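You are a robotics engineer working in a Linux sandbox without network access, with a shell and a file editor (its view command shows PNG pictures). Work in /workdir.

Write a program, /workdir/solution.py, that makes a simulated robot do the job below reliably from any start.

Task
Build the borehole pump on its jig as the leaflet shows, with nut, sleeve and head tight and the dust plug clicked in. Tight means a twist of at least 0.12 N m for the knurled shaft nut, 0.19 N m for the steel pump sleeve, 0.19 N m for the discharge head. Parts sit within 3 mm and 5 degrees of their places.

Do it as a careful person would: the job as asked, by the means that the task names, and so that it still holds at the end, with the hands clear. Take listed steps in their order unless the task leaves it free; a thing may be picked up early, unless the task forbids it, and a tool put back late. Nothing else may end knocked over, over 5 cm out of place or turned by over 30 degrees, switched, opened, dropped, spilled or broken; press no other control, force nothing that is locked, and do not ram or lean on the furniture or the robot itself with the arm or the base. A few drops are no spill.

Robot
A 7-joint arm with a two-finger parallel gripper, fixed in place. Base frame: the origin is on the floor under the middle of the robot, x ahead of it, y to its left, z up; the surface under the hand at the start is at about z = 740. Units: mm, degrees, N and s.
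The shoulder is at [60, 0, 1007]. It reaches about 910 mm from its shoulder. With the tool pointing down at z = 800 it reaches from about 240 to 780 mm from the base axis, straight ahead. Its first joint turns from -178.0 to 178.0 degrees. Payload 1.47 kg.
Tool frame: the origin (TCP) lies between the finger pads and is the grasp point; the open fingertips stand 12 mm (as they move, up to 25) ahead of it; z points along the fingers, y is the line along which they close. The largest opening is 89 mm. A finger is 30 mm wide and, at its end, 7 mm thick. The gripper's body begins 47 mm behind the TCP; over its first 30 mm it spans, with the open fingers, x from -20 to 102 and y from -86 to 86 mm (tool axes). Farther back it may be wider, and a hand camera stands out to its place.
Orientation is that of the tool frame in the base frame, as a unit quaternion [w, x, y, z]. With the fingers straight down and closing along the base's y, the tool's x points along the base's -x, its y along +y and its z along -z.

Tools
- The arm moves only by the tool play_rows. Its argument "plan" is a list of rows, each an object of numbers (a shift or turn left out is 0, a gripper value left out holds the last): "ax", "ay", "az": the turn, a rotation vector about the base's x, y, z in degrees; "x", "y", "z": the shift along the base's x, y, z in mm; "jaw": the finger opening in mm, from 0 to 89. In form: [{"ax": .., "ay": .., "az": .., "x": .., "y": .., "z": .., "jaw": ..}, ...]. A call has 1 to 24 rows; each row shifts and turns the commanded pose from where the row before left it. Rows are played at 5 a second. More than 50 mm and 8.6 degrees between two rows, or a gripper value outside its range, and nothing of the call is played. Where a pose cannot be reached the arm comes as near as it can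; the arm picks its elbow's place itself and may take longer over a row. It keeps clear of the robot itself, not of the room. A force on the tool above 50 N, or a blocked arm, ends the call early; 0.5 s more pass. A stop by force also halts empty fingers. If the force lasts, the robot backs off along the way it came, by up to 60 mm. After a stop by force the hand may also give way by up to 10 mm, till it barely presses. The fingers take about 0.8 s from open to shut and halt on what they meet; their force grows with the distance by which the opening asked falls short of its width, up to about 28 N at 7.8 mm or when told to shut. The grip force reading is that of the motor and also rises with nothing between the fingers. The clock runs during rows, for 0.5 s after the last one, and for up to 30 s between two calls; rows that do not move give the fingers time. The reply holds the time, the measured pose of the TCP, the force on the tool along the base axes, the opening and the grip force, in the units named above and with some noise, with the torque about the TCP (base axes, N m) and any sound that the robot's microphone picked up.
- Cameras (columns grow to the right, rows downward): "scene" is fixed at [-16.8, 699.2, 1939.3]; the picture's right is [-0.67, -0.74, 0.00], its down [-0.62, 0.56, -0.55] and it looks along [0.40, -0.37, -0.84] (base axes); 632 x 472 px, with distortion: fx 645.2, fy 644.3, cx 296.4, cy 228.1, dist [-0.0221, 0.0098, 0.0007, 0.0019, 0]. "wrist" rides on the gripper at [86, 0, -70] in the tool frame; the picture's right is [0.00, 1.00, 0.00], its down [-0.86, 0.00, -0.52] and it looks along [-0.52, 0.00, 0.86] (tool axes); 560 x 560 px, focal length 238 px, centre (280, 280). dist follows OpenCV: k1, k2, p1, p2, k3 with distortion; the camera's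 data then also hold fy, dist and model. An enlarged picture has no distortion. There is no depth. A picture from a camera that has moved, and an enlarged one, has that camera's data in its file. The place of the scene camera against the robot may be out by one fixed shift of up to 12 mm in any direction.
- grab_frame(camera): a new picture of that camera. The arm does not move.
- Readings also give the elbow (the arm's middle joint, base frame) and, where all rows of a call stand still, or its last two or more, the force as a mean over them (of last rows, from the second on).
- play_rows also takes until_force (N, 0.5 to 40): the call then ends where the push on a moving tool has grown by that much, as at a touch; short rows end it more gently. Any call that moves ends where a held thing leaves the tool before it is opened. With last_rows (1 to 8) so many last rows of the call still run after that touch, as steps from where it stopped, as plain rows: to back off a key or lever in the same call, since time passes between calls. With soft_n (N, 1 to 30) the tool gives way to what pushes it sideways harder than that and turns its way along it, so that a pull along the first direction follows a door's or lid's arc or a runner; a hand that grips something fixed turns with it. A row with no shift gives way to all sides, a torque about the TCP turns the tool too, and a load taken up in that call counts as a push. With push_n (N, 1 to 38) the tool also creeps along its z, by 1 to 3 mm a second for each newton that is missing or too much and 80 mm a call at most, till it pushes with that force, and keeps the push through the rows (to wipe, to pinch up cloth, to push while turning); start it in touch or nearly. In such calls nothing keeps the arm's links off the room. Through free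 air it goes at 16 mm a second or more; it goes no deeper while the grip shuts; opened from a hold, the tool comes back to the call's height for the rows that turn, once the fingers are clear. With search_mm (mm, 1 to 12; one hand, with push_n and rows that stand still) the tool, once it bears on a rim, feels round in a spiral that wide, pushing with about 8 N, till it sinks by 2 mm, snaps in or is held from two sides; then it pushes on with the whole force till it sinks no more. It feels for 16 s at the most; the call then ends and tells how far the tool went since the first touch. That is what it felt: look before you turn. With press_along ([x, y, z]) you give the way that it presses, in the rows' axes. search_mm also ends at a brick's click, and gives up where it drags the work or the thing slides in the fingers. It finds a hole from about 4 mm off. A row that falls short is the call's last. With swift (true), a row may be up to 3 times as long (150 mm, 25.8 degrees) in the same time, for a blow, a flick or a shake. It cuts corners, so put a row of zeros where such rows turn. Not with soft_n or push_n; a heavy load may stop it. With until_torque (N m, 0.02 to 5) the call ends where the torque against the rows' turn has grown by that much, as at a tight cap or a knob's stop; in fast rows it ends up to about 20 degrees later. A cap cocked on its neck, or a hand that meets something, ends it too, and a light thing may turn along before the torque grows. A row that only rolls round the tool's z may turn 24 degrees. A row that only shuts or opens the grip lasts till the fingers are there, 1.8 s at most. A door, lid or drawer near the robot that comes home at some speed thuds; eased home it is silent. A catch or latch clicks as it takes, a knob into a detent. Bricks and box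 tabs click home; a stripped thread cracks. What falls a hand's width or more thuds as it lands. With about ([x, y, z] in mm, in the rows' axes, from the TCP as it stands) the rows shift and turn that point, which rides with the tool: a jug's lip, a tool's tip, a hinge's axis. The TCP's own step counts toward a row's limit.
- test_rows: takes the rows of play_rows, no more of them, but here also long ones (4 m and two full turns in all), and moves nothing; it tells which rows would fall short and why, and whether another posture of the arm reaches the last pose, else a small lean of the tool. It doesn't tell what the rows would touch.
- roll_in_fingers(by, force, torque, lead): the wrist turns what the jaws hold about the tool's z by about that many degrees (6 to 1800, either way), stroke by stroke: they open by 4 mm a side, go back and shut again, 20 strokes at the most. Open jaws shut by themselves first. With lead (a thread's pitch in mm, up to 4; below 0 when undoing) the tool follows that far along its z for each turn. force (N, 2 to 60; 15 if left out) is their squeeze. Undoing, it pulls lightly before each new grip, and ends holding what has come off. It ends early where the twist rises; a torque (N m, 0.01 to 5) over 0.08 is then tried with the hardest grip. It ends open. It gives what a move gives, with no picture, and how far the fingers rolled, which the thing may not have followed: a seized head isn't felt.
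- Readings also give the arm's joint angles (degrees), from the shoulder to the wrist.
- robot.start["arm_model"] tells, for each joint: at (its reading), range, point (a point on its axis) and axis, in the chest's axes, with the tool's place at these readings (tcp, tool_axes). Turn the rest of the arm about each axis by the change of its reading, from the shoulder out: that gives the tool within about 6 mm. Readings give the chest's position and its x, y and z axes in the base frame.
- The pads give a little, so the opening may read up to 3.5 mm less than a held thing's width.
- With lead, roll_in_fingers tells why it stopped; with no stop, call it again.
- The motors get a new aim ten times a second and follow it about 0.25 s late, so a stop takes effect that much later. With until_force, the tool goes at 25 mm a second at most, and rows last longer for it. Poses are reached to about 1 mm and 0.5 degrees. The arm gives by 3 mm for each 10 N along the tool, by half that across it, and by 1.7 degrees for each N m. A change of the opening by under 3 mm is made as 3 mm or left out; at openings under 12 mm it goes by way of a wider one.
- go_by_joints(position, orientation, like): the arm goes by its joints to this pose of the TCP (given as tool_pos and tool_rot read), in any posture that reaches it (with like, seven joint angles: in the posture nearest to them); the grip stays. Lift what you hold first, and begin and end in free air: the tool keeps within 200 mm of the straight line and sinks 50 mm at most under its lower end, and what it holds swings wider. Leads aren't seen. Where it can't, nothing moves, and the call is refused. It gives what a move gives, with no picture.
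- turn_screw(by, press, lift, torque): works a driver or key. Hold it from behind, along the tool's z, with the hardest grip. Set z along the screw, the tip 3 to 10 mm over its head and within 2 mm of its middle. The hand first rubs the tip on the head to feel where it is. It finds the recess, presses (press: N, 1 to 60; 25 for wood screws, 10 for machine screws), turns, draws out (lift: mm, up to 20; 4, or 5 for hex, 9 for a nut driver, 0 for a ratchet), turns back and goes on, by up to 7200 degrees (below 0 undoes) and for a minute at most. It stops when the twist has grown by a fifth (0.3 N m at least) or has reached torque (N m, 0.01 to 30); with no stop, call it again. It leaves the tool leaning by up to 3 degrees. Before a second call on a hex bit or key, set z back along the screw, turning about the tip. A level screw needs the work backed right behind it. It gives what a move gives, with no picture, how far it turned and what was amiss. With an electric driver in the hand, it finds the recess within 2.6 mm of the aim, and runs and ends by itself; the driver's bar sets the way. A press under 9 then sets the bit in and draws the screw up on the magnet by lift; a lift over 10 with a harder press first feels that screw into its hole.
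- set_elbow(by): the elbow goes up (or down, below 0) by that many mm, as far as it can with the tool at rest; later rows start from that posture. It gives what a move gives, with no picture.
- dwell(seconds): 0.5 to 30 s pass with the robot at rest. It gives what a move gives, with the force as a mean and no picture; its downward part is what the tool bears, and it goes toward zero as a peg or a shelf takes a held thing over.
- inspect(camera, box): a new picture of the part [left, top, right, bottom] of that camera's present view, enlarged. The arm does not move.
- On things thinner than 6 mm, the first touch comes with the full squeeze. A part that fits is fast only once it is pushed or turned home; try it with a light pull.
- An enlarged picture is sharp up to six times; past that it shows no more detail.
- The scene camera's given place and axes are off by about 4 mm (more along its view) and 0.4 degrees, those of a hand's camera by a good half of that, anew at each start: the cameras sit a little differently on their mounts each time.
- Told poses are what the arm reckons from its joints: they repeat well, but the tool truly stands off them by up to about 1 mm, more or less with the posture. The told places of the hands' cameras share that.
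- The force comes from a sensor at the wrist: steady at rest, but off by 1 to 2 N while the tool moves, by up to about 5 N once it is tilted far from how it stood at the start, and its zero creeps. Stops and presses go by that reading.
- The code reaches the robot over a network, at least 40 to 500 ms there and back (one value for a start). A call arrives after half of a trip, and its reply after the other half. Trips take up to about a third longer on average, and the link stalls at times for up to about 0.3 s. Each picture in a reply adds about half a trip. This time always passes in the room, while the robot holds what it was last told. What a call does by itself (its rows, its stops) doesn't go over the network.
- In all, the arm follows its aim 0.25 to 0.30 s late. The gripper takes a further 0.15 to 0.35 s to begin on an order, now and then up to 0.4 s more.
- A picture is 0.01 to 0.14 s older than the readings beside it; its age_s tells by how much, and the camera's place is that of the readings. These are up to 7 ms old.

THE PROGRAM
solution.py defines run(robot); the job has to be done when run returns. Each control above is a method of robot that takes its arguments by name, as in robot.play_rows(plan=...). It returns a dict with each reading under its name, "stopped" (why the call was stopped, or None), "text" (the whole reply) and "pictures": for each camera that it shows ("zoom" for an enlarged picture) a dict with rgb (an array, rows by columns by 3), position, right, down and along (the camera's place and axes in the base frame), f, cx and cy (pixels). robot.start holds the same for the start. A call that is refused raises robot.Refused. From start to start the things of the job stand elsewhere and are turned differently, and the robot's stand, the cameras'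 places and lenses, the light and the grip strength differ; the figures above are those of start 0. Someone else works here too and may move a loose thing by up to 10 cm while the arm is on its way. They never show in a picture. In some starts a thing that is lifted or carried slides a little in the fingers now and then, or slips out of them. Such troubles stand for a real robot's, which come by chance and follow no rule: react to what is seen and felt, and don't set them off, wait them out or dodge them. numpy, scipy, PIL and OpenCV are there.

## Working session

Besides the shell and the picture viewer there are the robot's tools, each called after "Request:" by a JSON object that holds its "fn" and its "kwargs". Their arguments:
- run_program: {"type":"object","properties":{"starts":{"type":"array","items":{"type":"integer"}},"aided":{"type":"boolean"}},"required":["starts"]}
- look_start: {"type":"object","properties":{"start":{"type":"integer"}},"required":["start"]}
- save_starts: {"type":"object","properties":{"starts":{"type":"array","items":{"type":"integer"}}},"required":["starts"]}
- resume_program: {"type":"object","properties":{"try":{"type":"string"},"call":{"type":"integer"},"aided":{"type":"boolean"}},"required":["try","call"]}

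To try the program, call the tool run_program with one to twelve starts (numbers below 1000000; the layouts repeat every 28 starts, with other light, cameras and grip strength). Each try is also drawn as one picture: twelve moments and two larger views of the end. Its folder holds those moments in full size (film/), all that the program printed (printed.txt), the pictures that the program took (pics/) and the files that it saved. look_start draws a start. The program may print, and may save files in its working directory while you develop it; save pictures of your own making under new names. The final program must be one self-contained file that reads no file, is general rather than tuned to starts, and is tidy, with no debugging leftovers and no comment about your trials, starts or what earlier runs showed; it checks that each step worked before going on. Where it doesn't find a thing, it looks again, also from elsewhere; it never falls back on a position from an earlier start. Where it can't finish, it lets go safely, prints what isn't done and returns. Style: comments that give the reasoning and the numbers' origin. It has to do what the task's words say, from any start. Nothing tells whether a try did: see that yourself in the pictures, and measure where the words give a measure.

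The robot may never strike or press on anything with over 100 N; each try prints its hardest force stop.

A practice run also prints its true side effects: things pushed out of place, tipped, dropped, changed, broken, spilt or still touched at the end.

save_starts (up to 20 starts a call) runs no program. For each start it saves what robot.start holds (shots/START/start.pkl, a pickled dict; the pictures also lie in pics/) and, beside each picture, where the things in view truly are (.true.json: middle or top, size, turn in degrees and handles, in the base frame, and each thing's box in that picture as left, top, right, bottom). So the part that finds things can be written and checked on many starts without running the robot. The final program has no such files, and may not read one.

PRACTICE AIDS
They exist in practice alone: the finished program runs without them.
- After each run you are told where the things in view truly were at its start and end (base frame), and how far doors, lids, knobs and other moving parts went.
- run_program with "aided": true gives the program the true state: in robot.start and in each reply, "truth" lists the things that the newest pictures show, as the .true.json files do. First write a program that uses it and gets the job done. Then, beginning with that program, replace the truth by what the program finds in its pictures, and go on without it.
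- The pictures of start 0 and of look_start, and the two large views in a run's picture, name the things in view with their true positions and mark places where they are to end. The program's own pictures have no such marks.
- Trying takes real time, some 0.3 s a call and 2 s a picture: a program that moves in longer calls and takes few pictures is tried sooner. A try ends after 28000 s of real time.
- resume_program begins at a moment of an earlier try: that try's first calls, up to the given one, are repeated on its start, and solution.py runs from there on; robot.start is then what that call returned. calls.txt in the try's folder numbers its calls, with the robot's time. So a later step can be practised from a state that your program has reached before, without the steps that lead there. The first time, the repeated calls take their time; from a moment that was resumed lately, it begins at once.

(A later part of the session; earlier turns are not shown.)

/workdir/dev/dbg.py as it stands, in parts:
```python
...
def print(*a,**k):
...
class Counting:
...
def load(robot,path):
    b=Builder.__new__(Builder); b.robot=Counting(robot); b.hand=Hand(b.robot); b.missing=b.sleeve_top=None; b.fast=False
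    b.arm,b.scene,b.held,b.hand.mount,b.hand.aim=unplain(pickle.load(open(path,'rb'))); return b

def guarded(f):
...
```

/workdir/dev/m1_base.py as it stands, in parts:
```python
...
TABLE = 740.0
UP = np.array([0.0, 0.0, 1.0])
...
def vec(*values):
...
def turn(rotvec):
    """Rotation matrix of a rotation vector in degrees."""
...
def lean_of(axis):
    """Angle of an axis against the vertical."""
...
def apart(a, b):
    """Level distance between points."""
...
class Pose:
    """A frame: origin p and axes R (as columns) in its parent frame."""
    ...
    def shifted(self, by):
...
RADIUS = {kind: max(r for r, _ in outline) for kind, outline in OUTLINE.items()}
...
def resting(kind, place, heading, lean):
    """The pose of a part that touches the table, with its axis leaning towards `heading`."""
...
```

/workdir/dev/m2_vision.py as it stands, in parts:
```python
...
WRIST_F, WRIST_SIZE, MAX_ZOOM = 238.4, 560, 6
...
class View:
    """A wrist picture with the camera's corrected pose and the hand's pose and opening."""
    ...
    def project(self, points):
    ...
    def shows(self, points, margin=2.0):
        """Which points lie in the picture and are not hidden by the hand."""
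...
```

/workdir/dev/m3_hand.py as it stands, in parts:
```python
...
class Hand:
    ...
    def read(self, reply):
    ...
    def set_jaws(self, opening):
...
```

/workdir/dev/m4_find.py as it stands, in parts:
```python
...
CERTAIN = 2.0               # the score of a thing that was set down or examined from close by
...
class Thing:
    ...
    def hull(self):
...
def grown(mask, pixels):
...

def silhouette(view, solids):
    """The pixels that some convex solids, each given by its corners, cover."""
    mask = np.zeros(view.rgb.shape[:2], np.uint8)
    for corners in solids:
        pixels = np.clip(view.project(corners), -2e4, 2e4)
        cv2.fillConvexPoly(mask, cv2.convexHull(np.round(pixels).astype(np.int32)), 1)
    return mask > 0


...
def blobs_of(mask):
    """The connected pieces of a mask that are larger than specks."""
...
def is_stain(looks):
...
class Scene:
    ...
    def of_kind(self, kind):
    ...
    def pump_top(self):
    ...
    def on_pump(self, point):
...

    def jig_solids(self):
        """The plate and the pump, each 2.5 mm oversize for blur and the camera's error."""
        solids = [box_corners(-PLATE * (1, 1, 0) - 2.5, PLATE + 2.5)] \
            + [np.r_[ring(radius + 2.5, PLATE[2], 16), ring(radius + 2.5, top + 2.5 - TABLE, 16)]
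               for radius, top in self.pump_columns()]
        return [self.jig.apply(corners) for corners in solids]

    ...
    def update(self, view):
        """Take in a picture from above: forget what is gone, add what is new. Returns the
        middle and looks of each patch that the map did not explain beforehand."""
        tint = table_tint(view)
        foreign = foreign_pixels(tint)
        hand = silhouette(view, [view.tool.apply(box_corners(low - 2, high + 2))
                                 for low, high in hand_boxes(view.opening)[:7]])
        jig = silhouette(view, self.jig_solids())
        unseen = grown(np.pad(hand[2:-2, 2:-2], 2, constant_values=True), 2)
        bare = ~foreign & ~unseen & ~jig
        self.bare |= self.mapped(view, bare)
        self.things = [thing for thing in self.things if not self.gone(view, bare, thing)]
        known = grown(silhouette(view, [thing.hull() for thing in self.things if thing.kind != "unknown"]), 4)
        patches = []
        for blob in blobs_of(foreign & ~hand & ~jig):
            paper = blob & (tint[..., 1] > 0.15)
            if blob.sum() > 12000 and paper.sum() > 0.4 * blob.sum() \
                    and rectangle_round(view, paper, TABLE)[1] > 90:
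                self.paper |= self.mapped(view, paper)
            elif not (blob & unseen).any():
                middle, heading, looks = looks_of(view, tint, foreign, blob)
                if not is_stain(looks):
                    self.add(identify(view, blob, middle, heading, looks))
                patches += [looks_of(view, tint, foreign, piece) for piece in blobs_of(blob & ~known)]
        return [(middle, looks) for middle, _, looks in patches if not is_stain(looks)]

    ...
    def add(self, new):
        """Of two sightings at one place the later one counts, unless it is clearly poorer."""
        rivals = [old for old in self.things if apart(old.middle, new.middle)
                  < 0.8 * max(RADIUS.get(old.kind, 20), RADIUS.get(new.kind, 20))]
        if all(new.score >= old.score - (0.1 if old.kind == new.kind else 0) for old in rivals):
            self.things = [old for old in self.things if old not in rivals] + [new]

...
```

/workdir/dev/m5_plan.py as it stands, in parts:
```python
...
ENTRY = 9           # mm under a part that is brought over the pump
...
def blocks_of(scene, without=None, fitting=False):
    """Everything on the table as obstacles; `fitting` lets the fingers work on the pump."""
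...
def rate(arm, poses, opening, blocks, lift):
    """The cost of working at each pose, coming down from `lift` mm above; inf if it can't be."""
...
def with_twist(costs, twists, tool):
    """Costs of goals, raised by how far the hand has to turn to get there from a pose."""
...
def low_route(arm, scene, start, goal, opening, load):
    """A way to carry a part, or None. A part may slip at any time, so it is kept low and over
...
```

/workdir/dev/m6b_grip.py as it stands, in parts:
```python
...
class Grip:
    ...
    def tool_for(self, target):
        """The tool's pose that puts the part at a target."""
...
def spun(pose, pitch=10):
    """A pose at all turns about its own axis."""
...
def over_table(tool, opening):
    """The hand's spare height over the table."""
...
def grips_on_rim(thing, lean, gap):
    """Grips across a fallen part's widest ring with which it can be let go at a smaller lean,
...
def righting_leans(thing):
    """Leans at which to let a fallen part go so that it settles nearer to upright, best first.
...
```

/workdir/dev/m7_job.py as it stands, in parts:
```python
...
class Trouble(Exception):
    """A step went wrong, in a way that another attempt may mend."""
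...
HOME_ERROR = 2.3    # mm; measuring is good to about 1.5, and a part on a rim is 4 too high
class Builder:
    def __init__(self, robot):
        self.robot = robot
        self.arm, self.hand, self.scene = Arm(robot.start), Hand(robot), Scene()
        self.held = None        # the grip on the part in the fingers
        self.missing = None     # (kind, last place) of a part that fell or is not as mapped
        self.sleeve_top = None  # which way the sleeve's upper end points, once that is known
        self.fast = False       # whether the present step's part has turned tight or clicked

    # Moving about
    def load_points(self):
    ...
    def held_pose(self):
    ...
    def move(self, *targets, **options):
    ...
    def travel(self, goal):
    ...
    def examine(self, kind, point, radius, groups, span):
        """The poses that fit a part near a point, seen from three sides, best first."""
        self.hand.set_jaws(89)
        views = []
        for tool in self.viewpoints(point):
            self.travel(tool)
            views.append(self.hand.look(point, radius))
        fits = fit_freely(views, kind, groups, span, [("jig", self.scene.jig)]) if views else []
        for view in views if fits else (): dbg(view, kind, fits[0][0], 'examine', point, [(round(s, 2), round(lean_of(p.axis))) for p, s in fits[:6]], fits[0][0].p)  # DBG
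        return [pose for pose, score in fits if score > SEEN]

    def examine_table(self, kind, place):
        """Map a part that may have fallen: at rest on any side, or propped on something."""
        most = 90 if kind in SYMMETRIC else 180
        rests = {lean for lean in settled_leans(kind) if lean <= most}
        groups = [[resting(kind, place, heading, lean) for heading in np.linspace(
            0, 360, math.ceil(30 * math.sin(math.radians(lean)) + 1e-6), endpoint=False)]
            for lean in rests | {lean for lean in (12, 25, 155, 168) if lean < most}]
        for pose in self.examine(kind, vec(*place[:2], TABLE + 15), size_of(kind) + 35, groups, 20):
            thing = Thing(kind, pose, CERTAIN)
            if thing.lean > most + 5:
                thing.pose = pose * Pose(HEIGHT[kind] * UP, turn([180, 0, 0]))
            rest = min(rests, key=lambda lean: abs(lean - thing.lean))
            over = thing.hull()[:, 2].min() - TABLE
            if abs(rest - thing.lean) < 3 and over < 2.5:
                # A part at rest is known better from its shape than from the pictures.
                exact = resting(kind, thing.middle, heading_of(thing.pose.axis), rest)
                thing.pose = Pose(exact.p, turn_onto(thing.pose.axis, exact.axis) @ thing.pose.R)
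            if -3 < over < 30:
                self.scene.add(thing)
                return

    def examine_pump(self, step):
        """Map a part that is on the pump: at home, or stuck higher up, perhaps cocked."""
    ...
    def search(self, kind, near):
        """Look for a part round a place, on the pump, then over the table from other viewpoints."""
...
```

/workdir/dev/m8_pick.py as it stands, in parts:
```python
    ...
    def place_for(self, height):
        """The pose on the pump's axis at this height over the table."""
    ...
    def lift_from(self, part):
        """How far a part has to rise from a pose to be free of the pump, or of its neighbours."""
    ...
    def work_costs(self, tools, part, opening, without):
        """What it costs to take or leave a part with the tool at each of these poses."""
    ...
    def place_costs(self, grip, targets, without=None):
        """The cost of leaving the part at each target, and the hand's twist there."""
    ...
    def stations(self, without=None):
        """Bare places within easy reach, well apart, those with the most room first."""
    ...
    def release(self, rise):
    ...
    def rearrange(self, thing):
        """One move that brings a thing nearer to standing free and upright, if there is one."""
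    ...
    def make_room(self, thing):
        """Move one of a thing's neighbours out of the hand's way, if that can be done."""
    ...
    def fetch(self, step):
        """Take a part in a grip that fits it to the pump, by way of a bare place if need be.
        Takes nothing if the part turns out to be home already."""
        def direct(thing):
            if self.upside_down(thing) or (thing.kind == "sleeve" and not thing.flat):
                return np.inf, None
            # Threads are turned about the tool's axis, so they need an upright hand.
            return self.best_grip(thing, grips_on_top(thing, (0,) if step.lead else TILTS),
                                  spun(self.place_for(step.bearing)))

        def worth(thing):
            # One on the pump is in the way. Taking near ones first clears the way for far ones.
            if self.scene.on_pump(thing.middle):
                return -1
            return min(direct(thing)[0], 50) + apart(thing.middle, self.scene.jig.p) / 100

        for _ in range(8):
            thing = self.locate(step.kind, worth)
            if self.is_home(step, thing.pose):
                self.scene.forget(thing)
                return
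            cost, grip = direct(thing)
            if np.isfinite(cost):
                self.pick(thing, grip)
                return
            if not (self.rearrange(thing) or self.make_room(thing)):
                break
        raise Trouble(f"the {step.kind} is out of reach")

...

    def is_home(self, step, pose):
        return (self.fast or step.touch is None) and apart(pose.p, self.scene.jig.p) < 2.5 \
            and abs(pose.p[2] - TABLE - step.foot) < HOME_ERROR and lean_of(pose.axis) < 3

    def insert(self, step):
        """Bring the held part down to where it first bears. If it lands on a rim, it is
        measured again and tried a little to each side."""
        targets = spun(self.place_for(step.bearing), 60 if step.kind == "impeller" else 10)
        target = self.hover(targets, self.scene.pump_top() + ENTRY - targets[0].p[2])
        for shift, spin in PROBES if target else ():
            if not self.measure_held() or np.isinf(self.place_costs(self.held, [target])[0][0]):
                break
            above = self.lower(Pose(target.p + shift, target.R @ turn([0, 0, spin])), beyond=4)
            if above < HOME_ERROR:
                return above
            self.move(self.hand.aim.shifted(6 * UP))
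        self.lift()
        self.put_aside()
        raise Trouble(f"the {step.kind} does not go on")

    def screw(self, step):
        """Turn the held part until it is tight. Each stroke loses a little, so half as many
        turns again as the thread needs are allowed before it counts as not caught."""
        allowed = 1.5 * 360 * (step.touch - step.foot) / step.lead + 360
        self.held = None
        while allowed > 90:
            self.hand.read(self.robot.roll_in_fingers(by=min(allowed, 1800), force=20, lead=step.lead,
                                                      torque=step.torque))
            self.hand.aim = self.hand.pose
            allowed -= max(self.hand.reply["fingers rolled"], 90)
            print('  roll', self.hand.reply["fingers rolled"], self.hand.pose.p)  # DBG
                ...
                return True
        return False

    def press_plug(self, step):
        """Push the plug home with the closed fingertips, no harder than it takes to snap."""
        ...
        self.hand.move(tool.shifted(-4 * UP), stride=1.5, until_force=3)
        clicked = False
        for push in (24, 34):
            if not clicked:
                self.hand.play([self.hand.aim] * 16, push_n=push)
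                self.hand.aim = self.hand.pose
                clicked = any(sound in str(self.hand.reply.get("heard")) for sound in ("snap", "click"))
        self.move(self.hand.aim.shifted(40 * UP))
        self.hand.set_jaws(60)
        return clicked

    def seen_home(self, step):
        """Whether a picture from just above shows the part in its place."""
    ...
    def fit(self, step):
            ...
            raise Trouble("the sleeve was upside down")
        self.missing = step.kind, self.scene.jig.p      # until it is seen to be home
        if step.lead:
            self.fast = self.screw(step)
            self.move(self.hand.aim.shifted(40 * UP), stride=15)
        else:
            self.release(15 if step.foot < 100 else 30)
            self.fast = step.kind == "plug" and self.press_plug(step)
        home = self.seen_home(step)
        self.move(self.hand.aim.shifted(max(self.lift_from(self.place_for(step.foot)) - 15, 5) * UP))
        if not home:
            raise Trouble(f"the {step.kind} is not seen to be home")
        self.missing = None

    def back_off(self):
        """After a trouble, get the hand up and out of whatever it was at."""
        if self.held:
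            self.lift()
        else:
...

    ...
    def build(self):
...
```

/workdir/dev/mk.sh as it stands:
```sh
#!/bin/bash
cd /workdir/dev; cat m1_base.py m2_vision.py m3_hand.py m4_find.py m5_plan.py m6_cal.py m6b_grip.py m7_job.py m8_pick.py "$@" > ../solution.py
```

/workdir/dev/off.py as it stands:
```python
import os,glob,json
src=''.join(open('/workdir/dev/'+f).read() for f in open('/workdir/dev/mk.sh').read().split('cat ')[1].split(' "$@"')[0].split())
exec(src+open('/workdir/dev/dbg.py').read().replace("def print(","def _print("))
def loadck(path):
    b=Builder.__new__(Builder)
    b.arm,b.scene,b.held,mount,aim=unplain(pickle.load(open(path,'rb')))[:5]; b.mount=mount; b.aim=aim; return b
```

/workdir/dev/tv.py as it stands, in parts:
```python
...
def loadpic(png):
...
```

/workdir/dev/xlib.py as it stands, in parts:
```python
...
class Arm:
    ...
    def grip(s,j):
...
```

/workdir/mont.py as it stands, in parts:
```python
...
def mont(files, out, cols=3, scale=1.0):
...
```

View /workdir/runs/030_start29/film.png

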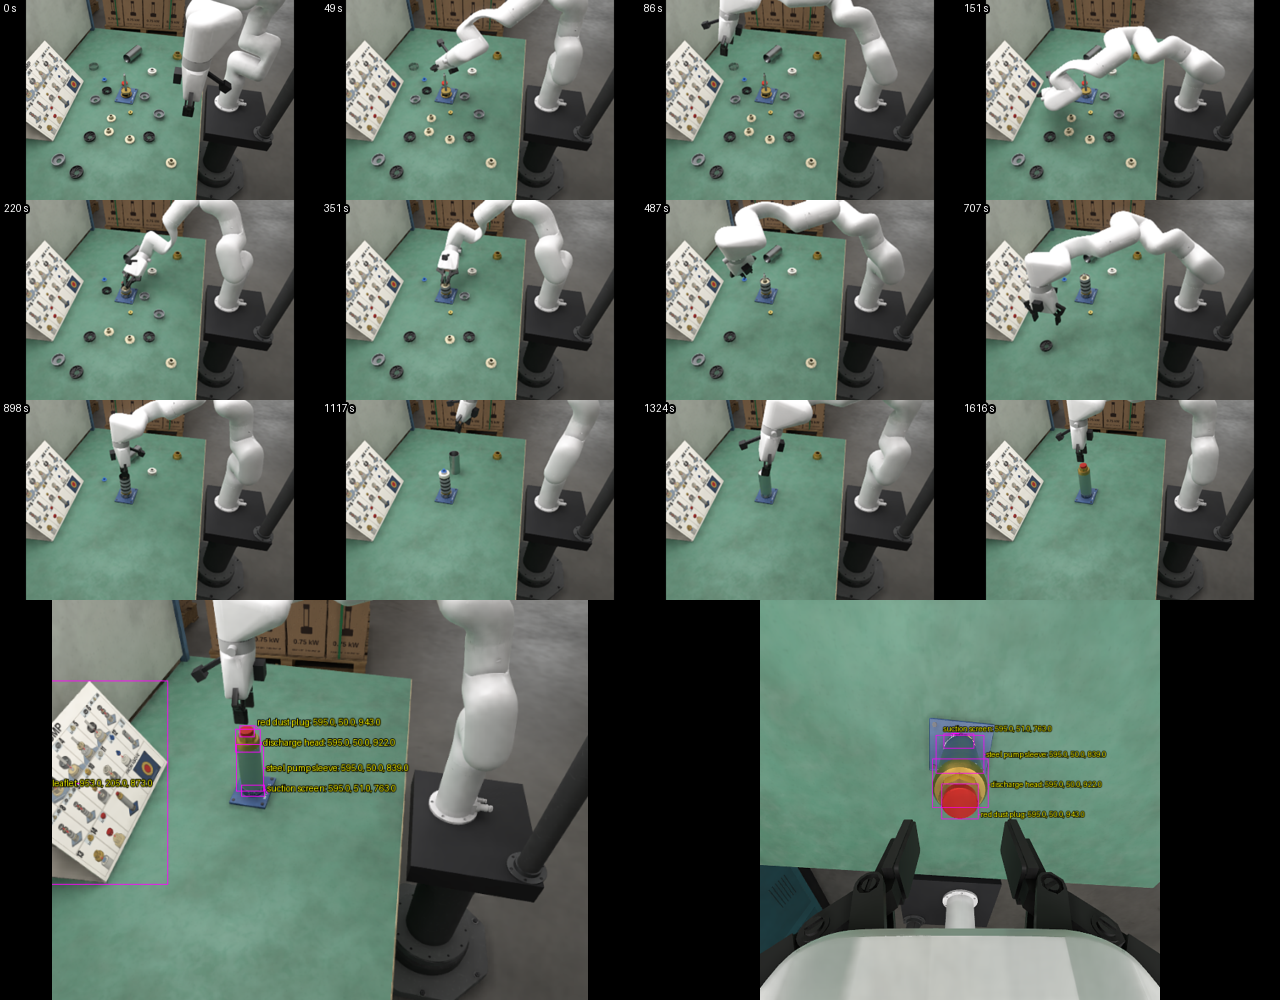

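```bash
cd /workdir; grep -A70 "CK 16" runs/030_start29/log.txt | grep -v "patches \[\]" | cut -c1-200 | awk '!/examine/ || ++n%3==1' | head -60
```

```text
CK 16 call 475 t 1025.7
  pick sleeve [ 631.91 -373.23  770.  ] 90 (-10, 60) [ 96. -10.  30.]
  #75 sleeve sight 0.54 [0.54 1.87 0.  ]
  #76 sleeve sight 0.58 [ 0.19 -0.22 -0.65]
  carry 19 [-25.   8.  36.   3. -27. -14.  12.]
  #77 sleeve held 0.75 0.75 [-0.21  0.17  0.14] [ 0.33 -0.11 -0.  ]
  lower [0.26 0.61 1.02] [ 2.7 -0.5 -2.3]
  pick sleeve [ 646.22 -201.85  740.  ] 0 (0,) [-1.  0.  0.]
  #78 sleeve sight 0.49 [ 1.53 -1.08  0.  ]
  #79 sleeve sight 0.52 [ 0.   -0.08  0.  ]
  !! 1084.0 None stopped in row 7: the held thing left the tool; the commanded pose is now the measured one [ 555.9 -125.1  912.5] 0.0
TROUBLE 510 the sleeve slipped out of the fingers
  patches [(array([ 621.95, -180.91]), array([89.42, 89.98,  0.41,  0.18,  0.19,  0.1 ]))]
  #80 sleeve examine [ 621.95 -180.91  755.  ] [(0.45, 1), (0.45, 1), (0.45, 1), (0.45, 1), (0.45, 1), (0.11, 107)] [ 602.25 -164.88  740.78]
  pick sleeve [ 603.8  -164.34  740.  ] 0 (0,) [-2.  0.  0.]
  #83 sleeve sight 0.49 [-0.35 -0.24  0.  ]
  #84 sleeve sight 0.52 [0.11 0.   0.  ]
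  HIGH CARRY
  !! 1131.4 None stopped in row 1: the held thing left the tool; the commanded pose is now the measured one [ 602.7 -164.5  921.4] 0.0
TROUBLE 540 the sleeve slipped out of the fingers
  patches [(array([ 606.67, -165.65]), array([89.63, 89.71,  0.34,  0.28,  0.23,  0.1 ]))]
  #85 sleeve examine [ 606.67 -165.65  755.  ] [(0.49, 0), (0.49, 0), (0.32, 18), (0.26, 17), (0.23, 18), (0.15, 98)] [ 605.32 -165.66  740.02]
  pick sleeve [ 605.37 -165.26  740.  ] 0 (0,) [-0.  0.  0.]
  #88 sleeve sight 0.48 [ 0.57 -0.39  0.  ]
  #89 sleeve sight 0.52 [0.41 0.17 0.  ]
  carry 20 [-9.  0. 10. -0. -2.  0.  1.]
  #90 sleeve held 0.55 0.55 [-1.21 -0.05 -2.27] [0.11 0.5  0.  ]
  lower [ 0.85 -0.06  0.33] [ 3.1  0.6 -3.7]
  roll 871.0 [595.   49.8 905.4]
  !! 1294.0 None the twist at the wrist rose to the torque asked for [594.7  50.  904.7] 74.4
  roll 182.0 [594.7  50.  904.7]
  #91 sleeve placed 0.39 [ 2.39 -0.93 -0.11] 1.17
TROUBLE 578 the sleeve is not seen to be home
  #92 sleeve examine [595.43  49.72 915.75] [(0.52, 1), (0.52, 1), (0.52, 1), (0.52, 1), (0.51, 1), (0.51, 1)] [594.64  47.67 768.73]
```

```bash
cd /workdir; grep -A170 "CK 16" runs/030_start29/log.txt | grep -v "patches \[\]" | cut -c1-200 | awk '!/examine/ || ++n%3==1' | sed -n '31,60p'; cd runs/030_start29; python3 ../../mont.py /tmp/m.jpg 4 0.6 d091.jpg d092.jpg d093.jpg d094.jpg
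```

```text
  roll 182.0 [594.7  50.  904.7]
  #91 sleeve placed 0.39 [ 2.39 -0.93 -0.11] 1.17
TROUBLE 578 the sleeve is not seen to be home
  #92 sleeve examine [595.43  49.72 915.75] [(0.52, 1), (0.52, 1), (0.52, 1), (0.52, 1), (0.51, 1), (0.51, 1)] [594.64  47.67 768.73]
TROUBLE 653 a sleeve is not to be found
  #95 sleeve examine [595.43  49.72 915.75] [(0.51, 1), (0.51, 1), (0.51, 1), (0.51, 1), (0.51, 1), (0.51, 1)] [594.39  47.81 768.95]
  pick sleeve [594.62  47.84 777.28] 1 (0,) [-5.  1.  0.]
  #98 sleeve sight 0.33 [1.61 3.49 0.  ]
  #99 sleeve sight 0.23 [ 1.96 -1.05  0.  ]
TROUBLE 672 the sleeve is not where it was
  #100 sleeve examine [595.43  49.72 915.75] [(0.51, 1), (0.51, 1), (0.51, 1), (0.51, 1), (0.51, 1), (0.51, 1)] [594.64  48.2  768.33]
CK 17 call 684 t 1461.5
  pick head [ 368.47 -365.94  740.  ] 0 (0,) [-0.  0.  0.]
  #103 head sight 0.47 [ 0.32 -0.23  0.  ]
  #104 head sight 0.52 [-0.17 -0.09  0.  ]
  carry 31 [-23.   1.  25.   0.  -7.   0.   5.]
  #105 head held 0.49 0.49 [-0.63 -0.97 -2.39] [ 0.14 -0.38  0.  ]
  lower [ 0.28 -0.29 -0.28] [ 0.  -0.2 -3.3]
  !! 1558.6 None the twist at the wrist rose to the torque asked for [595.   50.3 933.2] 74.4
  roll 703.0 [595.   50.3 933.2]
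  #106 head placed 0.49 [ 0.35  0.02 -0.64] 0.1
CK 18 call 707 t 1561.8
  pick plug [632.73 -36.93 740.  ] 0 (35,) [ 84.   0. -35.]
  #107 plug sight 0.58 [-0.42  0.05  0.  ]
  #108 plug sight 0.58 [ 0.13 -0.04  0.  ]
  carry 13 [-9. -0. 10.  0. -2. -1.  1.]
  #109 plug held 0.58 0.59 [ 0.5  -0.37 -0.17] [-0.65  0.06  0.  ]
  lower [ 0.26 -0.2  -0.14] [ 1.  -0.1  0. ]
  !! 1611.4 snap None [595.9  49.9 974.7] 0.0
  #110 plug placed 0.5 [1.75 0.3  0.74] 0.6
```

View /tmp/m.jpg

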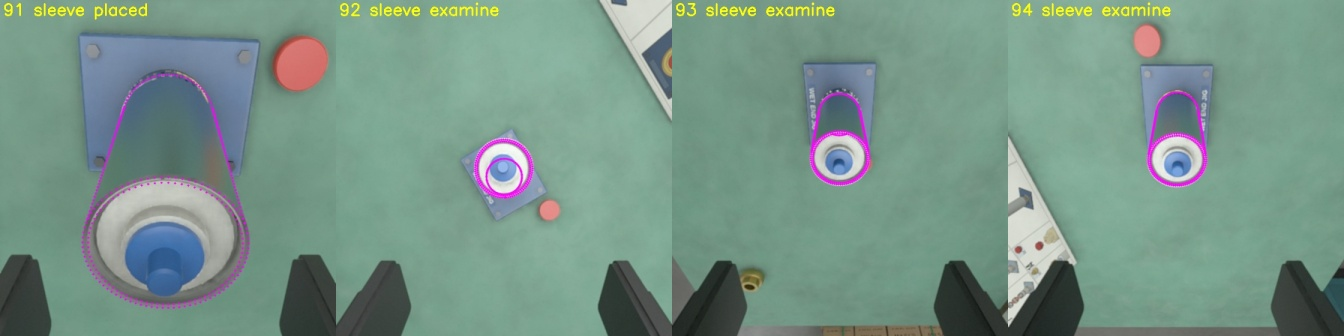

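```bash
cd /workdir/dev; cat > ed.py <<'EOF'
def sub(f,a,b,n=1):
    s=open(f).read(); assert s.count(a)>=1,(f,a); open(f,'w').write(s.replace(a,b) if n==0 else s.replace(a,b,n))
def between(f,a,b,new):
    s=open(f).read(); i=s.index(a); j=s.index(b,i) if b else len(s); open(f,'w').write(s[:i]+new+s[j:])
EOF
python3 - <<'EOF'
from ed import *
f='m4_find.py'
sub(f,'''    def jig_solids''','''    def hiders(self):
        """What may hide edges of a part on the pump."""
        return [("jig", self.jig), *self.fitted[-2:]]

    def jig_solids''')
sub(f,'''        known = grown(silhouette(view, [thing.hull() for thing in self.things if thing.kind != "unknown"]), 4)
''','''        known, certain = (grown(silhouette(view, [thing.hull() for thing in self.things
                                                  if thing.score > least]), 4) for least in (0, CERTAIN - 0.1))
''')
sub(f,'''                if not is_stain(looks):
                    self.add''','''                if not is_stain(looks) and certain[blob].mean() < 0.5:
                    self.add''')
for f in ('m7_job.py','m8_pick.py'):
    s=open(f).read().replace('[("jig", self.scene.jig)]','self.scene.hiders()'); open(f,'w').write(s)
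f='m7_job.py'
sub(f,'''            if -3 < over < 30:
                self.scene.add(thing)
''','''            if -3 < over < 30:
                self.scene.things = [other for other in self.scene.things
                                     if other.score > 0 or apart(other.middle, place) > 15]
                self.scene.add(thing)
''')
sub(f,'''        self.fast = False       # whether the present step's part has turned tight or clicked
''','''        self.clicked = False    # whether the plug was heard to snap in
''')
f='m8_pick.py'
between(f,'    def is_home','    def insert','''    def is_home(self, step, pose):
        """Whether a part at this pose needs nothing more. Only turning shows a thread to be tight."""
        return (step.touch is None or self.clicked) and apart(pose.p, self.scene.jig.p) < 3 \\
            and abs(pose.p[2] - TABLE - step.foot) < HOME_ERROR and lean_of(pose.axis) < 4

''')
between(f,'    def screw','    def press_plug','''    def roll(self, step, by):
        """Turn the part in the fingers; returns how far, and whether the full torque stopped it."""
        reply = self.hand.read(self.robot.roll_in_fingers(
            by=by, force=20, lead=math.copysign(step.lead, by), torque=step.torque * (1 if by > 0 else 2)))
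        self.hand.aim = self.hand.pose
        print('  roll', reply["fingers rolled"], self.hand.pose.p, self.hand.opening, reply["stopped"])  # DBG
        return abs(reply["fingers rolled"]), "torque asked for" in (reply["stopped"] or "")

    def screw(self, step):
        """Turn the held part until it is tight. One that jams in the first half of its thread
        is cocked; one that still spins after half as many turns again has not caught. Either
        is undone and taken off."""
        thread = 360 * (step.touch - step.foot) / step.lead
        grip, start, self.held = self.held, self.hand.aim, None
        total, tight = 0, False
        while not tight and total < 1.5 * thread + 360:
            rolled, tight = self.roll(step, min(1.5 * thread + 450 - total, 1800))
            total += max(rolled, 90)
        if tight and total > thread / 2 and not FORCE_UNDO.pop(step.kind, 0):
            return
        if not tight:
            self.hand.move(start)
        for _ in range(4):
            self.roll(step, -1800)
            if self.hand.opening < grip.width + 2:
                break
        self.hand.set_jaws(0)
        self.held = replace(grip, tool=self.hand.pose, part=self.hand.pose * grip.in_hand)
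        raise Trouble(f"the {step.kind} did not run down its thread")

''')
between(f,'        self.missing = step.kind, self.scene.jig.p ','    def back_off','''        if step.lead:
            self.screw(step)
            home = True
        else:
            self.missing = step.kind, self.scene.jig.p      # until it is seen to be home
            self.release(15 if step.foot < 100 else 30)
            if step.kind == "plug":
                self.press_plug(step)
            home = self.seen_home(step)
        self.hand.move(self.hand.aim.shifted(self.lift_from(self.hand.aim) * UP), stride=20)
        if not home:
            raise Trouble(f"the {step.kind} is not seen to be home")
        self.missing = None

''')
sub(f,'''        clicked = False
        for push in (24, 34):
            if not clicked:''','''        for push in (24, 34):
            if not self.clicked:''')
sub(f,'                clicked = any','                self.clicked = any')
sub(f,'''        self.hand.set_jaws(60)
        return clicked
''','''        self.hand.set_jaws(60)
''')
sub(f,'            self.fast = False\n','')
sub('dbg.py','b.fast=False','b.clicked=False')
open('dbg.py','a').write('FORCE_UNDO={}\n')
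EOF
cat > acc.py <<'EOF'

class Clumsy(Builder):
    """dev only: drops every part once"""
    def insert(self, step):
        n=len(self.scene.fitted)
        if n not in self.done and self.rng.random()<self.rate:
            self.done.add(n)
            mode=self.rng.choice(self.modes)
            targets = spun(self.place_for(step.bearing), 60 if step.kind == "impeller" else 10)
            cost = with_twist(*self.place_costs(self.held, targets), self.hand.pose)
            goal=self.held.tool_for(targets[cost.argmin()].shifted((self.scene.pump_top()+ENTRY-targets[0].p[2])*UP))
            tools=low_route(self.arm,self.scene,self.hand.aim,goal,self.hand.opening,self.load_points()) or []
            if mode=='tumble' and step.kind!='sleeve':
                st=self.stations()[0]
                lean=self.rng.uniform(60,180)
                P=[self.held.tool_for(Pose(st+120*UP,turn([0,0,h])@turn([0,lean,0])@turn([0,0,s]))) for h in range(0,360,30) for s in range(0,360,30)]
                c=rate(self.arm,P,self.held.width,blocks_of(self.scene),0)
                if np.isfinite(c).any(): self.travel(P[c.argmin()])
            elif tools:
                k={'any':self.rng.integers(1,len(tools)+1),'late':max(1,len(tools)-self.rng.integers(0,7))}.get(mode,1)
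                self.move(*tools[:k])
            print('ACCIDENT',n,step.kind,mode,'call',self.robot.n,self.held_pose().p-self.scene.jig.p,round(lean_of(self.held_pose().axis)))
            self.missing=self.held.kind,self.held_pose().p
            self.release(0); raise Trouble('accident')
        return super().insert(step)
def clumsy(b,modes,rate=1,seed=0):
    b.__class__=Clumsy; b.done=set(); b.modes=modes; b.rate=rate
    b.rng=np.random.default_rng(int(abs(b.robot.start['tool_pos'][0])*10)+seed); return b
EOF
cat > pa.py <<'EOF'
def run(robot):
    FORCE_UNDO.update(nut=1,head=1)
    guarded(lambda: clumsy(Builder(Counting(robot)),['tumble']).build())
EOF
./mk.sh dbg.py acc.py pa.py; cd ..; python3 -c "import solution"
```

```text
(no output)
```

Request:
{"fn": "run_program", "kwargs": {"starts": [28,30]}}

```text
start 28: the program ran to its end; ended at 1748 s after 1481 calls; force stops 0; side effects: none; picture: runs/031_start28/film.png
truly, at the start (base frame, mm): suction screen middle [641.0, -86.0, 749.0], turned 12.0 degrees; stage bowl middle [539.0, 143.0, 749.0], turned 110.0 degrees; stage impeller middle [651.0, 136.0, 752.0], turned 145.0 degrees; stage diffuser middle [536.0, 293.0, 747.0], turned -172.0 degrees; stage bowl middle [679.0, 2.0, 749.0], turned 63.0 degrees; stage impeller middle [397.0, 104.0, 752.0], turned 120.0 degrees; stage diffuser middle [508.0, -16.0, 747.0], turned 105.0 degrees; stage bowl middle [741.0, 195.0, 749.0], turned 15.0 degrees; stage impeller middle [615.0, 410.0, 752.0], turned 96.0 degrees; stage diffuser middle [628.0, 321.0, 747.0], turned -120.0 degrees; stage bowl middle [338.0, 415.0, 749.0], turned -48.0 degrees; stage impeller middle [473.0, 456.0, 752.0], turned 129.0 degrees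; stage diffuser middle [724.0, 461.0, 747.0], turned 170.0 degrees; valve seat middle [456.0, -270.0, 755.0], turned -155.0 degrees; valve poppet middle [751.0, 51.0, 752.0], turned 150.0 degrees; knurled shaft nut middle [674.0, -247.0, 746.0], turned -115.0 degrees
truly, at the end (base frame, mm): suction screen middle [595.0, 50.0, 763.0], turned -27.0 degrees; stage bowl middle [208.0, 284.0, 749.0], turned -12.0 degrees; stage impeller middle [595.0, 50.0, 847.0], turned -91.0 degrees; stage diffuser middle [595.0, 50.0, 802.0], turned -2.0 degrees; stage bowl middle [595.0, 50.0, 839.0], turned 63.0 degrees; stage diffuser middle [594.0, 50.0, 852.0], turned 113.0 degrees; stage bowl middle [596.0, 50.0, 789.0], turned -3.0 degrees; stage diffuser middle [595.0, 51.0, 827.0], turned -166.0 degrees; stage bowl middle [595.0, 50.0, 814.0], turned 105.0 degrees; stage impeller middle [524.0, 313.0, 754.0], turned 66.0 degrees; stage diffuser middle [724.0, 461.0, 747.0], turned 170.0 degrees; valve seat middle [456.0, -270.0, 755.0], turned -155.0 degrees; knurled shaft nut middle [674.0, -247.0, 746.0], turned -115.0 degrees; steel pump sleeve middle [886.0, -122.0, 770.0], turned -51.0 degrees; discharge head middle [412.0, -88.0, 759.0], turned -42.0 degrees; red dust plug middle [630.0, -412.0, 748.0], turned -66.0 degrees
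FAILED Trouble('a bowl is not to be found')

start 30: the program ran to its end; ended at 784 s after 503 calls; force stops 0; side effects: none; picture: runs/031_start30/film.png
truly, at the start (base frame, mm): suction screen middle [436.0, -210.0, 749.0], turned -39.0 degrees; stage bowl middle [517.0, -71.0, 749.0], turned 144.0 degrees; stage impeller middle [753.0, 9.0, 752.0], turned 134.0 degrees; stage diffuser middle [603.0, 213.0, 747.0], turned 169.0 degrees; stage bowl middle [477.0, 23.0, 749.0], turned -27.0 degrees; stage impeller middle [572.0, 308.0, 752.0], turned -68.0 degrees; stage diffuser middle [618.0, 53.0, 747.0], turned 101.0 degrees; stage bowl middle [450.0, 443.0, 749.0], turned -63.0 degrees; stage impeller middle [365.0, 214.0, 752.0], turned 125.0 degrees; stage diffuser middle [757.0, 117.0, 747.0], turned -96.0 degrees; stage bowl middle [442.0, 119.0, 749.0], turned 103.0 degrees; stage impeller middle [457.0, 348.0, 752.0], turned 135.0 degrees; stage diffuser middle [685.0, 357.0, 747.0], turned 169.0 degrees; valve seat middle [599.0, -410.0, 755.0], turned 133.0 degrees; valve poppet middle [712.0, -398.0, 752.0], turned -169.0 degrees; knurled shaft nut middle [592.0, -188.0, 746.0], turned -10.0 degrees
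truly, at the end (base frame, mm): suction screen middle [595.0, -50.0, 763.0], turned 2.0 degrees; stage bowl middle [517.0, -71.0, 749.0], turned 144.0 degrees; stage diffuser middle [595.0, -50.0, 802.0], turned 149.0 degrees; stage bowl middle [309.0, -116.0, 749.0], turned -157.0 degrees; stage impeller middle [626.0, 80.0, 754.0], turned 135.0 degrees; stage diffuser middle [596.0, -50.0, 827.0], turned -175.0 degrees; stage bowl middle [596.0, -50.0, 814.0], turned -122.0 degrees; stage impeller middle [595.0, -50.0, 823.0], turned 90.0 degrees; stage diffuser middle [477.0, 216.0, 747.0], turned -16.0 degrees; stage bowl middle [595.0, -50.0, 789.0], turned 76.0 degrees; stage impeller middle [457.0, 348.0, 752.0], turned 135.0 degrees; stage diffuser middle [685.0, 357.0, 747.0], turned 169.0 degrees; valve seat middle [599.0, -410.0, 755.0], turned 133.0 degrees; valve poppet middle [712.0, -398.0, 752.0], turned -169.0 degrees; knurled shaft nut middle [320.0, -278.0, 746.0], turned -35.0 degrees; steel pump sleeve middle [710.0, -227.0, 770.0], turned -160.0 degrees
FAILED Trouble('the bowl is out of reach')
```

```bash
cd /workdir; cat > dev/ra.sh <<'EOF'
#!/bin/bash
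# accident summary: $1 = folder, $2 = first line pattern
grep -E "ACCID|TROUBLE|examine|pick|^CK|DONE|HIGH|!!|roll" $1/log.txt | grep -v "accident$" | grep -v "torque asked" | awk '/examine/{k=$0; sub(/^ *#[0-9]+/,"",k); if(k==l) next; l=k} {print}' | sed -E 's/\[ *-?[0-9.]+ +-?[0-9.]+ +-?[0-9.]+ *\]( \[\()/\1/; s/\(([0-9.]+), ([0-9]+)\)/\1@\2/g; s/np.float64//g; s/(\.[0-9])[0-9]/\1/3g; s/ +/ /g; s/(([0-9.]+@[0-9]+, ){2}[0-9.]+@[0-9]+)[^]]*/\1/' | awk '/pick/{sub(/\[[^]]*\]$/,"")} /^CK/{next} {print}' | cut -c1-${2:-110}
EOF
chmod +x dev/ra.sh; dev/ra.sh runs/031_start28 | head -90
```

```text
 pick screen [640.96 -87.02 740. ] 0 (62,) 
ACCIDENT 0 screen tumble call 79 [ -32.71 -222.47 120.8] 113
 #3 screen examine [0.49@1, 0.49@1, 0.4@1] [ 576.4 -135.9 740.1]
 pick screen [ 576.47 -136.19 740. ] 0 (62,) 
 pick bowl [538.33 142.38 740. ] 0 (58,) 
ACCIDENT 1 bowl tumble call 133 [-247.52 199.74 121.1] 63
 !! 172.1 thud None [371.8 253.2 881.8] 62.1
TROUBLE 201 a bowl is not to be found
 pick bowl [741.28 194.99 740. ] 0 (58,) 
 pick impeller [650.77 135.22 740. ] 0 (62,) 
ACCIDENT 2 impeller tumble call 240 [-247.83 199.71 121.2] 117
 !! 299.9 thud None [345.6 288.7 854.8] 27.6
 #18 impeller examine [0.7@179, 0.7@179, 0.69@179] [315.0 65.0 745.6]
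 pick impeller [397.15 103.31 740. ] 0 (62,) 
 pick diffuser [536.37 292.79 740. ] 0 (53,) 
ACCIDENT 3 diffuser tumble call 290 [-140.08 206.37 121.3] 104
 !! 382.2 thud None [438.2 283.3 860. ] 62.1
 #27 diffuser examine [0.48@1, 0.48@1, 0.4@1] [485.5 205.4 738.5]
 pick diffuser [485.66 205.37 740. ] 0 (53,) 
 pick bowl [337.51 414.97 740. ] 0 (58,) 
ACCIDENT 4 bowl tumble call 345 [-140.33 206.52 120.7] 126
 !! 465.2 thud None [437.7 282.7 849.3] 61.6
 #36 bowl examine [0.54@1, 0.54@1, 0.5@1] [516.6 188.0 738.5]
TROUBLE 426 a bowl is not to be found
 pick bowl [516.69 188.04 740. ] 0 (58,) 
 pick impeller [473.26 455.72 740. ] 0 (62,) 
ACCIDENT 5 impeller tumble call 461 [-121.94 406.01 44.7] 0
 #45 impeller examine [0.67@179, 0.67@179, 0.6@179] [458.8 445.6 745.5]
 pick impeller [614.21 409.8 740. ] 0 (62,) 
 pick diffuser [627.97 319.89 740. ] 0 (53,) 
ACCIDENT 6 diffuser tumble call 512 [-39.79 271.44 119.8] 104
 !! 681.4 thud None [568.8 294. 858.8] 62.1
 #54 diffuser examine [0.47@1, 0.47@1, 0.4@1] [542.4 370.9 738.5]
 pick diffuser [542.49 371.05 740. ] 0 (53,) 
 pick bowl [678.68 1.16 740. ] 0 (0,) 
ACCIDENT 7 bowl tumble call 563 [ 84.51 -48.63 44.9] 0
 #63 bowl examine [0.54@0, 0.54@0, 0.5@0] [683.2 -3.3 738.9]
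 #66 bowl examine [0.46@1, 0.45@1, 0.4@1] [595.3 49.9 814.7]
TROUBLE 654 a bowl is not to be found
 pick bowl [683.32 -3.38 740. ] 0 (0,) 
 pick impeller [458.79 445.67 740. ] 0 (62,) 
ACCIDENT 8 impeller tumble call 693 [-90. 239.91 121.35] 102
 !! 913.7 thud None [500.1 328.9 864.3] 26.9
 #75 impeller examine [0.58@128, 0.58@128, 0.5@128] [518.7 303.3 760.6]
 pick impeller [315. 65.01 740. ] 0 (53,) 
 pick diffuser [508.34 -16.53 740. ] 0 (0,) 
ACCIDENT 9 diffuser tumble call 737 [-85.93 -66.15 45.3] 0
 #84 diffuser examine [0.49@2, 0.49@2, 0.4@2] [507.4 -16.5 738.4 ]
 pick diffuser [507.59 -16.74 740. ] 0 (0,) 
 #91 bowl examine [0.57@2, 0.51@11, 0.4@3] [594.5 50.3 827.5 ]
TROUBLE 852 a bowl is not to be found
 #94 bowl examine [0.52@12, 0.52@12, 0.5@12] [594.2 55.0 833.2]
TROUBLE 929 a bowl is not to be found
 #97 bowl examine [0.61@2, 0.58@2, 0.5@12] [594.5 50.2 827.4]
TROUBLE 1006 a bowl is not to be found
 #100 bowl examine [0.52@11, 0.51@11, 0.4@15] [593.5 54.6 833.4 ]
TROUBLE 1083 a bowl is not to be found
 #103 bowl examine [0.53@10, 0.52@11, 0.5@12] [593.9 54.3 834.1]
TROUBLE 1160 a bowl is not to be found
 #106 bowl examine [0.62@2, 0.6@2, 0.58@2] [594.2 50.2 828.1]
TROUBLE 1237 a bowl is not to be found
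 #109 bowl examine [0.62@2, 0.54@12, 0.5@11] [594.4 50.2 828.0]
TROUBLE 1314 a bowl is not to be found
 #112 bowl examine [0.6@3, 0.59@2, 0.5@11] [594.5 50.3 827.6]
TROUBLE 1391 a bowl is not to be found
 #115 bowl examine [0.59@2, 0.52@12, 0.5@12] [594.5 50.3 827.3]
TROUBLE 1468 a bowl is not to be found
 try: f(); print('DONE'); say('DONE')
```

```bash
cd /workdir; dev/ra.sh runs/031_start30 | head -60; ls runs/031_start28/pics | sed -n '1,400p' | grep png | sed -n '36,46p' | tr '\n' ' '
```

```text
 pick screen [ 434.56 -210.21 740. ] 0 (62,) 
ACCIDENT 0 screen tumble call 80 [-208.1 -145.61 121.04] 120
 #3 screen examine [0.47@2, 0.47@2, 0.4@2] [ 390.1 -273.3 739.7]
 pick screen [ 390.38 -273.62 740. ] 0 (62,) 
 pick bowl [475.99 22.32 740. ] 0 (58,) 
ACCIDENT 1 bowl tumble call 137 [-208.65 -145.48 120.0] 103
 !! 195.3 thud None [ 400.5 -224.1 861. ] 61.7
 #12 bowl examine [0.57@1, 0.57@1, 0.5@1] [ 370.4 -165.1 739. ]
 pick bowl [440.99 119.16 740. ] 0 (58,) 
 pick impeller [752.44 8.69 740. ] 0 (62,) 
ACCIDENT 2 impeller tumble call 190 [157.66 58.34 44.0] 0
 #21 impeller examine [0.67@179, 0.67@179, 0.6@179] [753.9 7.4 746.3]
 pick impeller [754. 7.39 740. ] 0 (62,) 
 pick diffuser [617.01 52.52 740. ] 0 (53,) 
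ACCIDENT 3 diffuser tumble call 243 [-274.98 -268.3 120.04] 68
 #30 diffuser examine [0.47@2, 0.47@2, 0.4@2] [ 262.4 -253.0 739.0]
 pick diffuser [602.48 212.96 740. ] 0 (53,) 
 pick bowl [ 370.53 -165.07 740. ] 0 (58,) 
ACCIDENT 4 bowl tumble call 301 [-195.14 -122.35 120.3] 79
 !! 469.5 thud None [ 423.8 -187.7 874.6] 62.0
 #39 bowl examine [0.43@178, 0.43@179, 0.4@178] [ 307.8 -116.0 757.9]
 pick bowl [449.14 443.36 740. ] 0 (53,) 
 pick impeller [571.3 307.34 740. ] 0 (62,) 
ACCIDENT 5 impeller tumble call 358 [-10.68 250.3 120.26] 114
 !! 564.8 thud None [562.6 234.5 856.3] 26.7
 #48 impeller examine [0.6@128, 0.6@128, 0.6@128] [619.8 71.8 761.4]
 pick impeller [364.22 214.26 740. ] 0 (62,) 
 pick diffuser [756.41 116.83 740. ] 0 (53,) 
ACCIDENT 6 diffuser tumble call 408 [-94.7 218.75 119.57] 125
 #57 diffuser examine [0.38@179, 0.38@179, 0.3@179] [475.9 215.6 753.9]
 pick diffuser [ 262.64 -253.13 740. ] 0 (53,) 
 pick nut [ 591.1 -188.83 740. ] 0 (0,) 
TROUBLE 472 the bowl is out of reach
TROUBLE 475 the bowl is out of reach
TROUBLE 478 the bowl is out of reach
TROUBLE 481 the bowl is out of reach
TROUBLE 484 the bowl is out of reach
TROUBLE 487 the bowl is out of reach
TROUBLE 490 the bowl is out of reach
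TROUBLE 493 the bowl is out of reach
TROUBLE 496 the bowl is out of reach
 try: f(); print('DONE'); say('DONE')
085_zoom.png 089_zoom.png 1000_zoom.png 1003_zoom.png 1006_zoom.png 1009_zoom.png 100_zoom.png 1011_zoom.png 1013_zoom.png 1015_zoom.png 1017_zoom.png 
```

```bash
cd /workdir/dev; cat > t10.py <<'EOF'
exec(open('/workdir/dev/off.py').read())
b=loadck('/workdir/runs/031_start30/ck_7.pkl')
for t in b.scene.things:
    if t.kind in('bowl','unknown') or t.lean>1: print(t.kind,t.middle,t.lean,t.score,t.size)
th=b.scene.of_kind('bowl')[0]
for l in righting_leans(th)[:14]:
    g=grips_on_rim(th,l,0)
    if g:
        c=b.work_costs([x.tool for x in g],th.pose,64,th); print(l,len(g),np.sort(c)[:4])
        st=b.stations(th)[0]
        T=[resting('bowl',st,h,l) for h in range(0,360,15)]
        print(np.sort(b.place_costs(g[0],T,th)[0])[:4], g[0].style, over_table(g[0].tool_for(T[0]),62),over_table(g[0].tool_for(T[0]),54))
EOF
python3 t10.py
```

```text
sleeve [ 708.93 -227.09  770.  ] 89.99999999999999 0.8377014542030026 (0.0, 0.0)
unknown [521.19 -94.84 740.  ] 0.0 0.0 (np.float64(45.29029846191406), np.float64(9.418012619018555))
bowl [ 307.65 -116.2   749.5 ] 180.0 2.0 (0.0, 0.0)
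bowl [515.3 -71.  749.5] 0.0 0.8127531700652869 (0.0, 0.0)
impeller [625.25  80.09 754.56] 127.00000000000001 2.0 (0.0, 0.0)
diffuser [476.11 215.59 747.  ] 180.0 2.0 (0.0, 0.0)
80 72 [0.99 1.   1.06 1.1 ]
[5.81 5.86 6.12 6.27] (0, -35, 4.5, np.float64(4.0)) 4.557881784791334 3.8974083883747426
90 192 [0.9  0.91 0.97 0.99]
[3.81 4.02 4.14 4.71] (0, -28, 4.5, np.float64(4.0)) 5.2859128860395685 4.55221653246258
100 192 [0.9  0.91 0.97 1.01]
[4.21 4.23 4.53 4.7 ] (0, -14, 0, np.float64(4.0)) 11.179774851862476 10.544121458672976
```

```bash
cd /workdir/dev; cat > t12.py <<'EOF'
exec(open('/workdir/dev/tv.py').read())
out=[]
for f in sorted(glob.glob('/workdir/runs/031_start28/pics/*.png'),key=lambda f:int(os.path.basename(f).split('_')[0])):
    n=int(os.path.basename(f).split('_')[0])
    if 133<n<202:
        v=View(loadpic(f),Pose(np.zeros(3)),62); u=v.project(vec(208,284,750))
        if v.shows(vec(208,284,750)[None])[0]: print(n,u); out.append(f)
os.system('python3 /workdir/mont.py /tmp/m.jpg 3 0.7 '+' '.join(out[:3]))
EOF
python3 t12.py
```

```text
145 [ 66.23 548.17]
164 [158.83 369.27]
168 [243.58 474.7 ]
170 [298.19 228.97]
172 [ 26.45 368.71]
187 [ 48.11 399.81]
189 [249.6  350.82]
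191 [248.   524.44]
```

View /tmp/m.jpg

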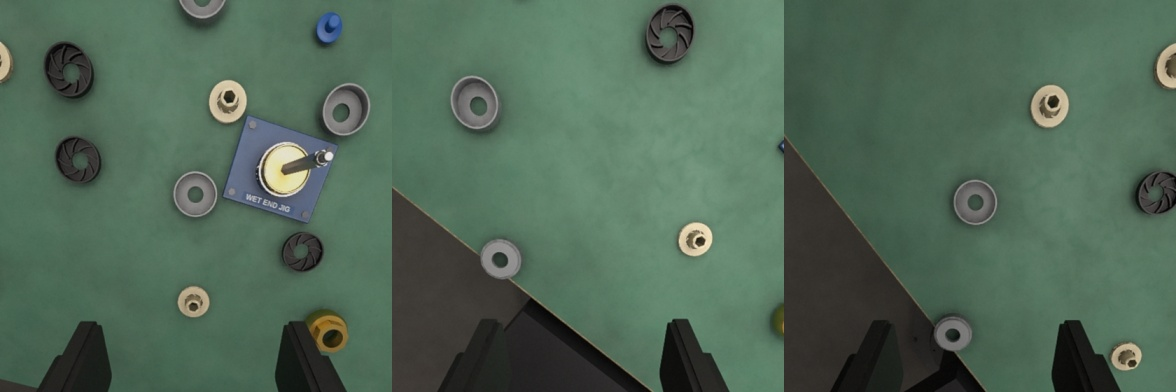

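```bash
cd /workdir/dev; python3 - <<'EOF'
from ed import *
f='m4_find.py'
sub(f,'''        patches = []
        for blob in blobs_of(foreign & ~hand & ~jig):
''','''        # The table is convex, so what lies outside the hull of its bare pixels is floor or wall.
        floor = grown(~convex(~grown(~bare, 3)), 1) & ~grown(unseen, 6)
        patches = []
        for blob in blobs_of(foreign & ~hand & ~jig & ~floor):
''')
sub(f,'''def silhouette(view, solids):
    """The pixels that some convex solids, each given by its corners, cover."""
    mask = np.zeros(view.rgb.shape[:2], np.uint8)
    for corners in solids:
        pixels = np.clip(view.project(corners), -2e4, 2e4)
        cv2.fillConvexPoly(mask, cv2.convexHull(np.round(pixels).astype(np.int32)), 1)
    return mask > 0
''','''def hulls(point_sets):
    """The mask that the convex hulls of some sets of pixels cover."""
    mask = np.zeros((WRIST_SIZE, WRIST_SIZE), np.uint8)
    for pixels in filter(len, point_sets):
        cv2.fillConvexPoly(mask, cv2.convexHull(np.round(np.clip(pixels, -2e4, 2e4)).astype(np.int32)), 1)
    return mask > 0


def silhouette(view, solids):
    """The pixels that some convex solids, each given by its corners, cover."""
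    return hulls([view.project(corners) for corners in solids])
''')
sub(f,'''        floor = grown(~convex(~grown(~bare, 3)), 1) & ~grown(unseen, 6)
''','''        floor = ~hulls([np.argwhere(~grown(~bare, 3))[:, ::-1]]) & ~grown(unseen, 8)
''')
between(f,'        rivals = [old for old','        if all(new.score','''        def overlap(a, b):
            radii = [RADIUS.get(thing.kind, 20) for thing in (a, b)]
            return apart(a.middle, b.middle) < (max(radii) + 4 if "unknown" in (a.kind, b.kind) else 0.8 * max(radii))

        rivals = [old for old in self.things if overlap(old, new)]
''')
f='m8_pick.py'
sub(f,'''            # One on the pump is in the way. Taking near ones first clears the way for far ones.
            if self.scene.on_pump(thing.middle):
                return -1
            return min(direct(thing)[0], 50) + apart(thing.middle, self.scene.jig.p) / 100

        for _ in range(8):
''','''            # One on the pump is in the way. Near ones get harder to take as the pump grows.
            if self.scene.on_pump(thing.middle):
                return -1
            return min(direct(thing)[0], 50) / 10 + apart(thing.middle, self.scene.jig.p) / 100 \\
                + 10 * sum(apart(thing.middle, place) < 20 for place in stuck)

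        stuck = []
        for _ in range(10):
''')
sub(f,'''            if not (self.rearrange(thing) or self.make_room(thing)):
                break
''','''            if not (self.rearrange(thing) or self.make_room(thing)):
                stuck.append(thing.middle)
''')
sub('acc.py','lean=self.rng.uniform(60,180)','lean=self.rng.choice([90,105,115,120])')
sub('acc.py','Pose(st+120*UP,','Pose(st+(RADIUS[step.kind]+25)*UP,')
sub('acc.py','''                if np.isfinite(c).any(): self.travel(P[c.argmin()])''','''                if not np.isfinite(c).any():
                    P=[p.shifted(25*UP) for p in P]; c=rate(self.arm,P,self.held.width,blocks_of(self.scene),0)
                if np.isfinite(c).any(): self.travel(P[c.argmin()])''')
sub('acc.py','def clumsy','''    def search(self,kind,near):
        super().search(kind,near)
        self.fallen=[t for t in self.scene.of_kind(kind) if t.score==CERTAIN]
    def locate(self,kind,worth):
        return super().locate(kind,lambda t:worth(t)-20*(t.score==CERTAIN))
def clumsy''')
EOF
sed -i 's/ra.sh//; s/|^CK|DONE|/|^CK|^DONE|^FAILED|/' ra.sh; ./mk.sh dbg.py acc.py pa.py; cd ..; python3 -c "import solution"
```

```text
(no output)
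```

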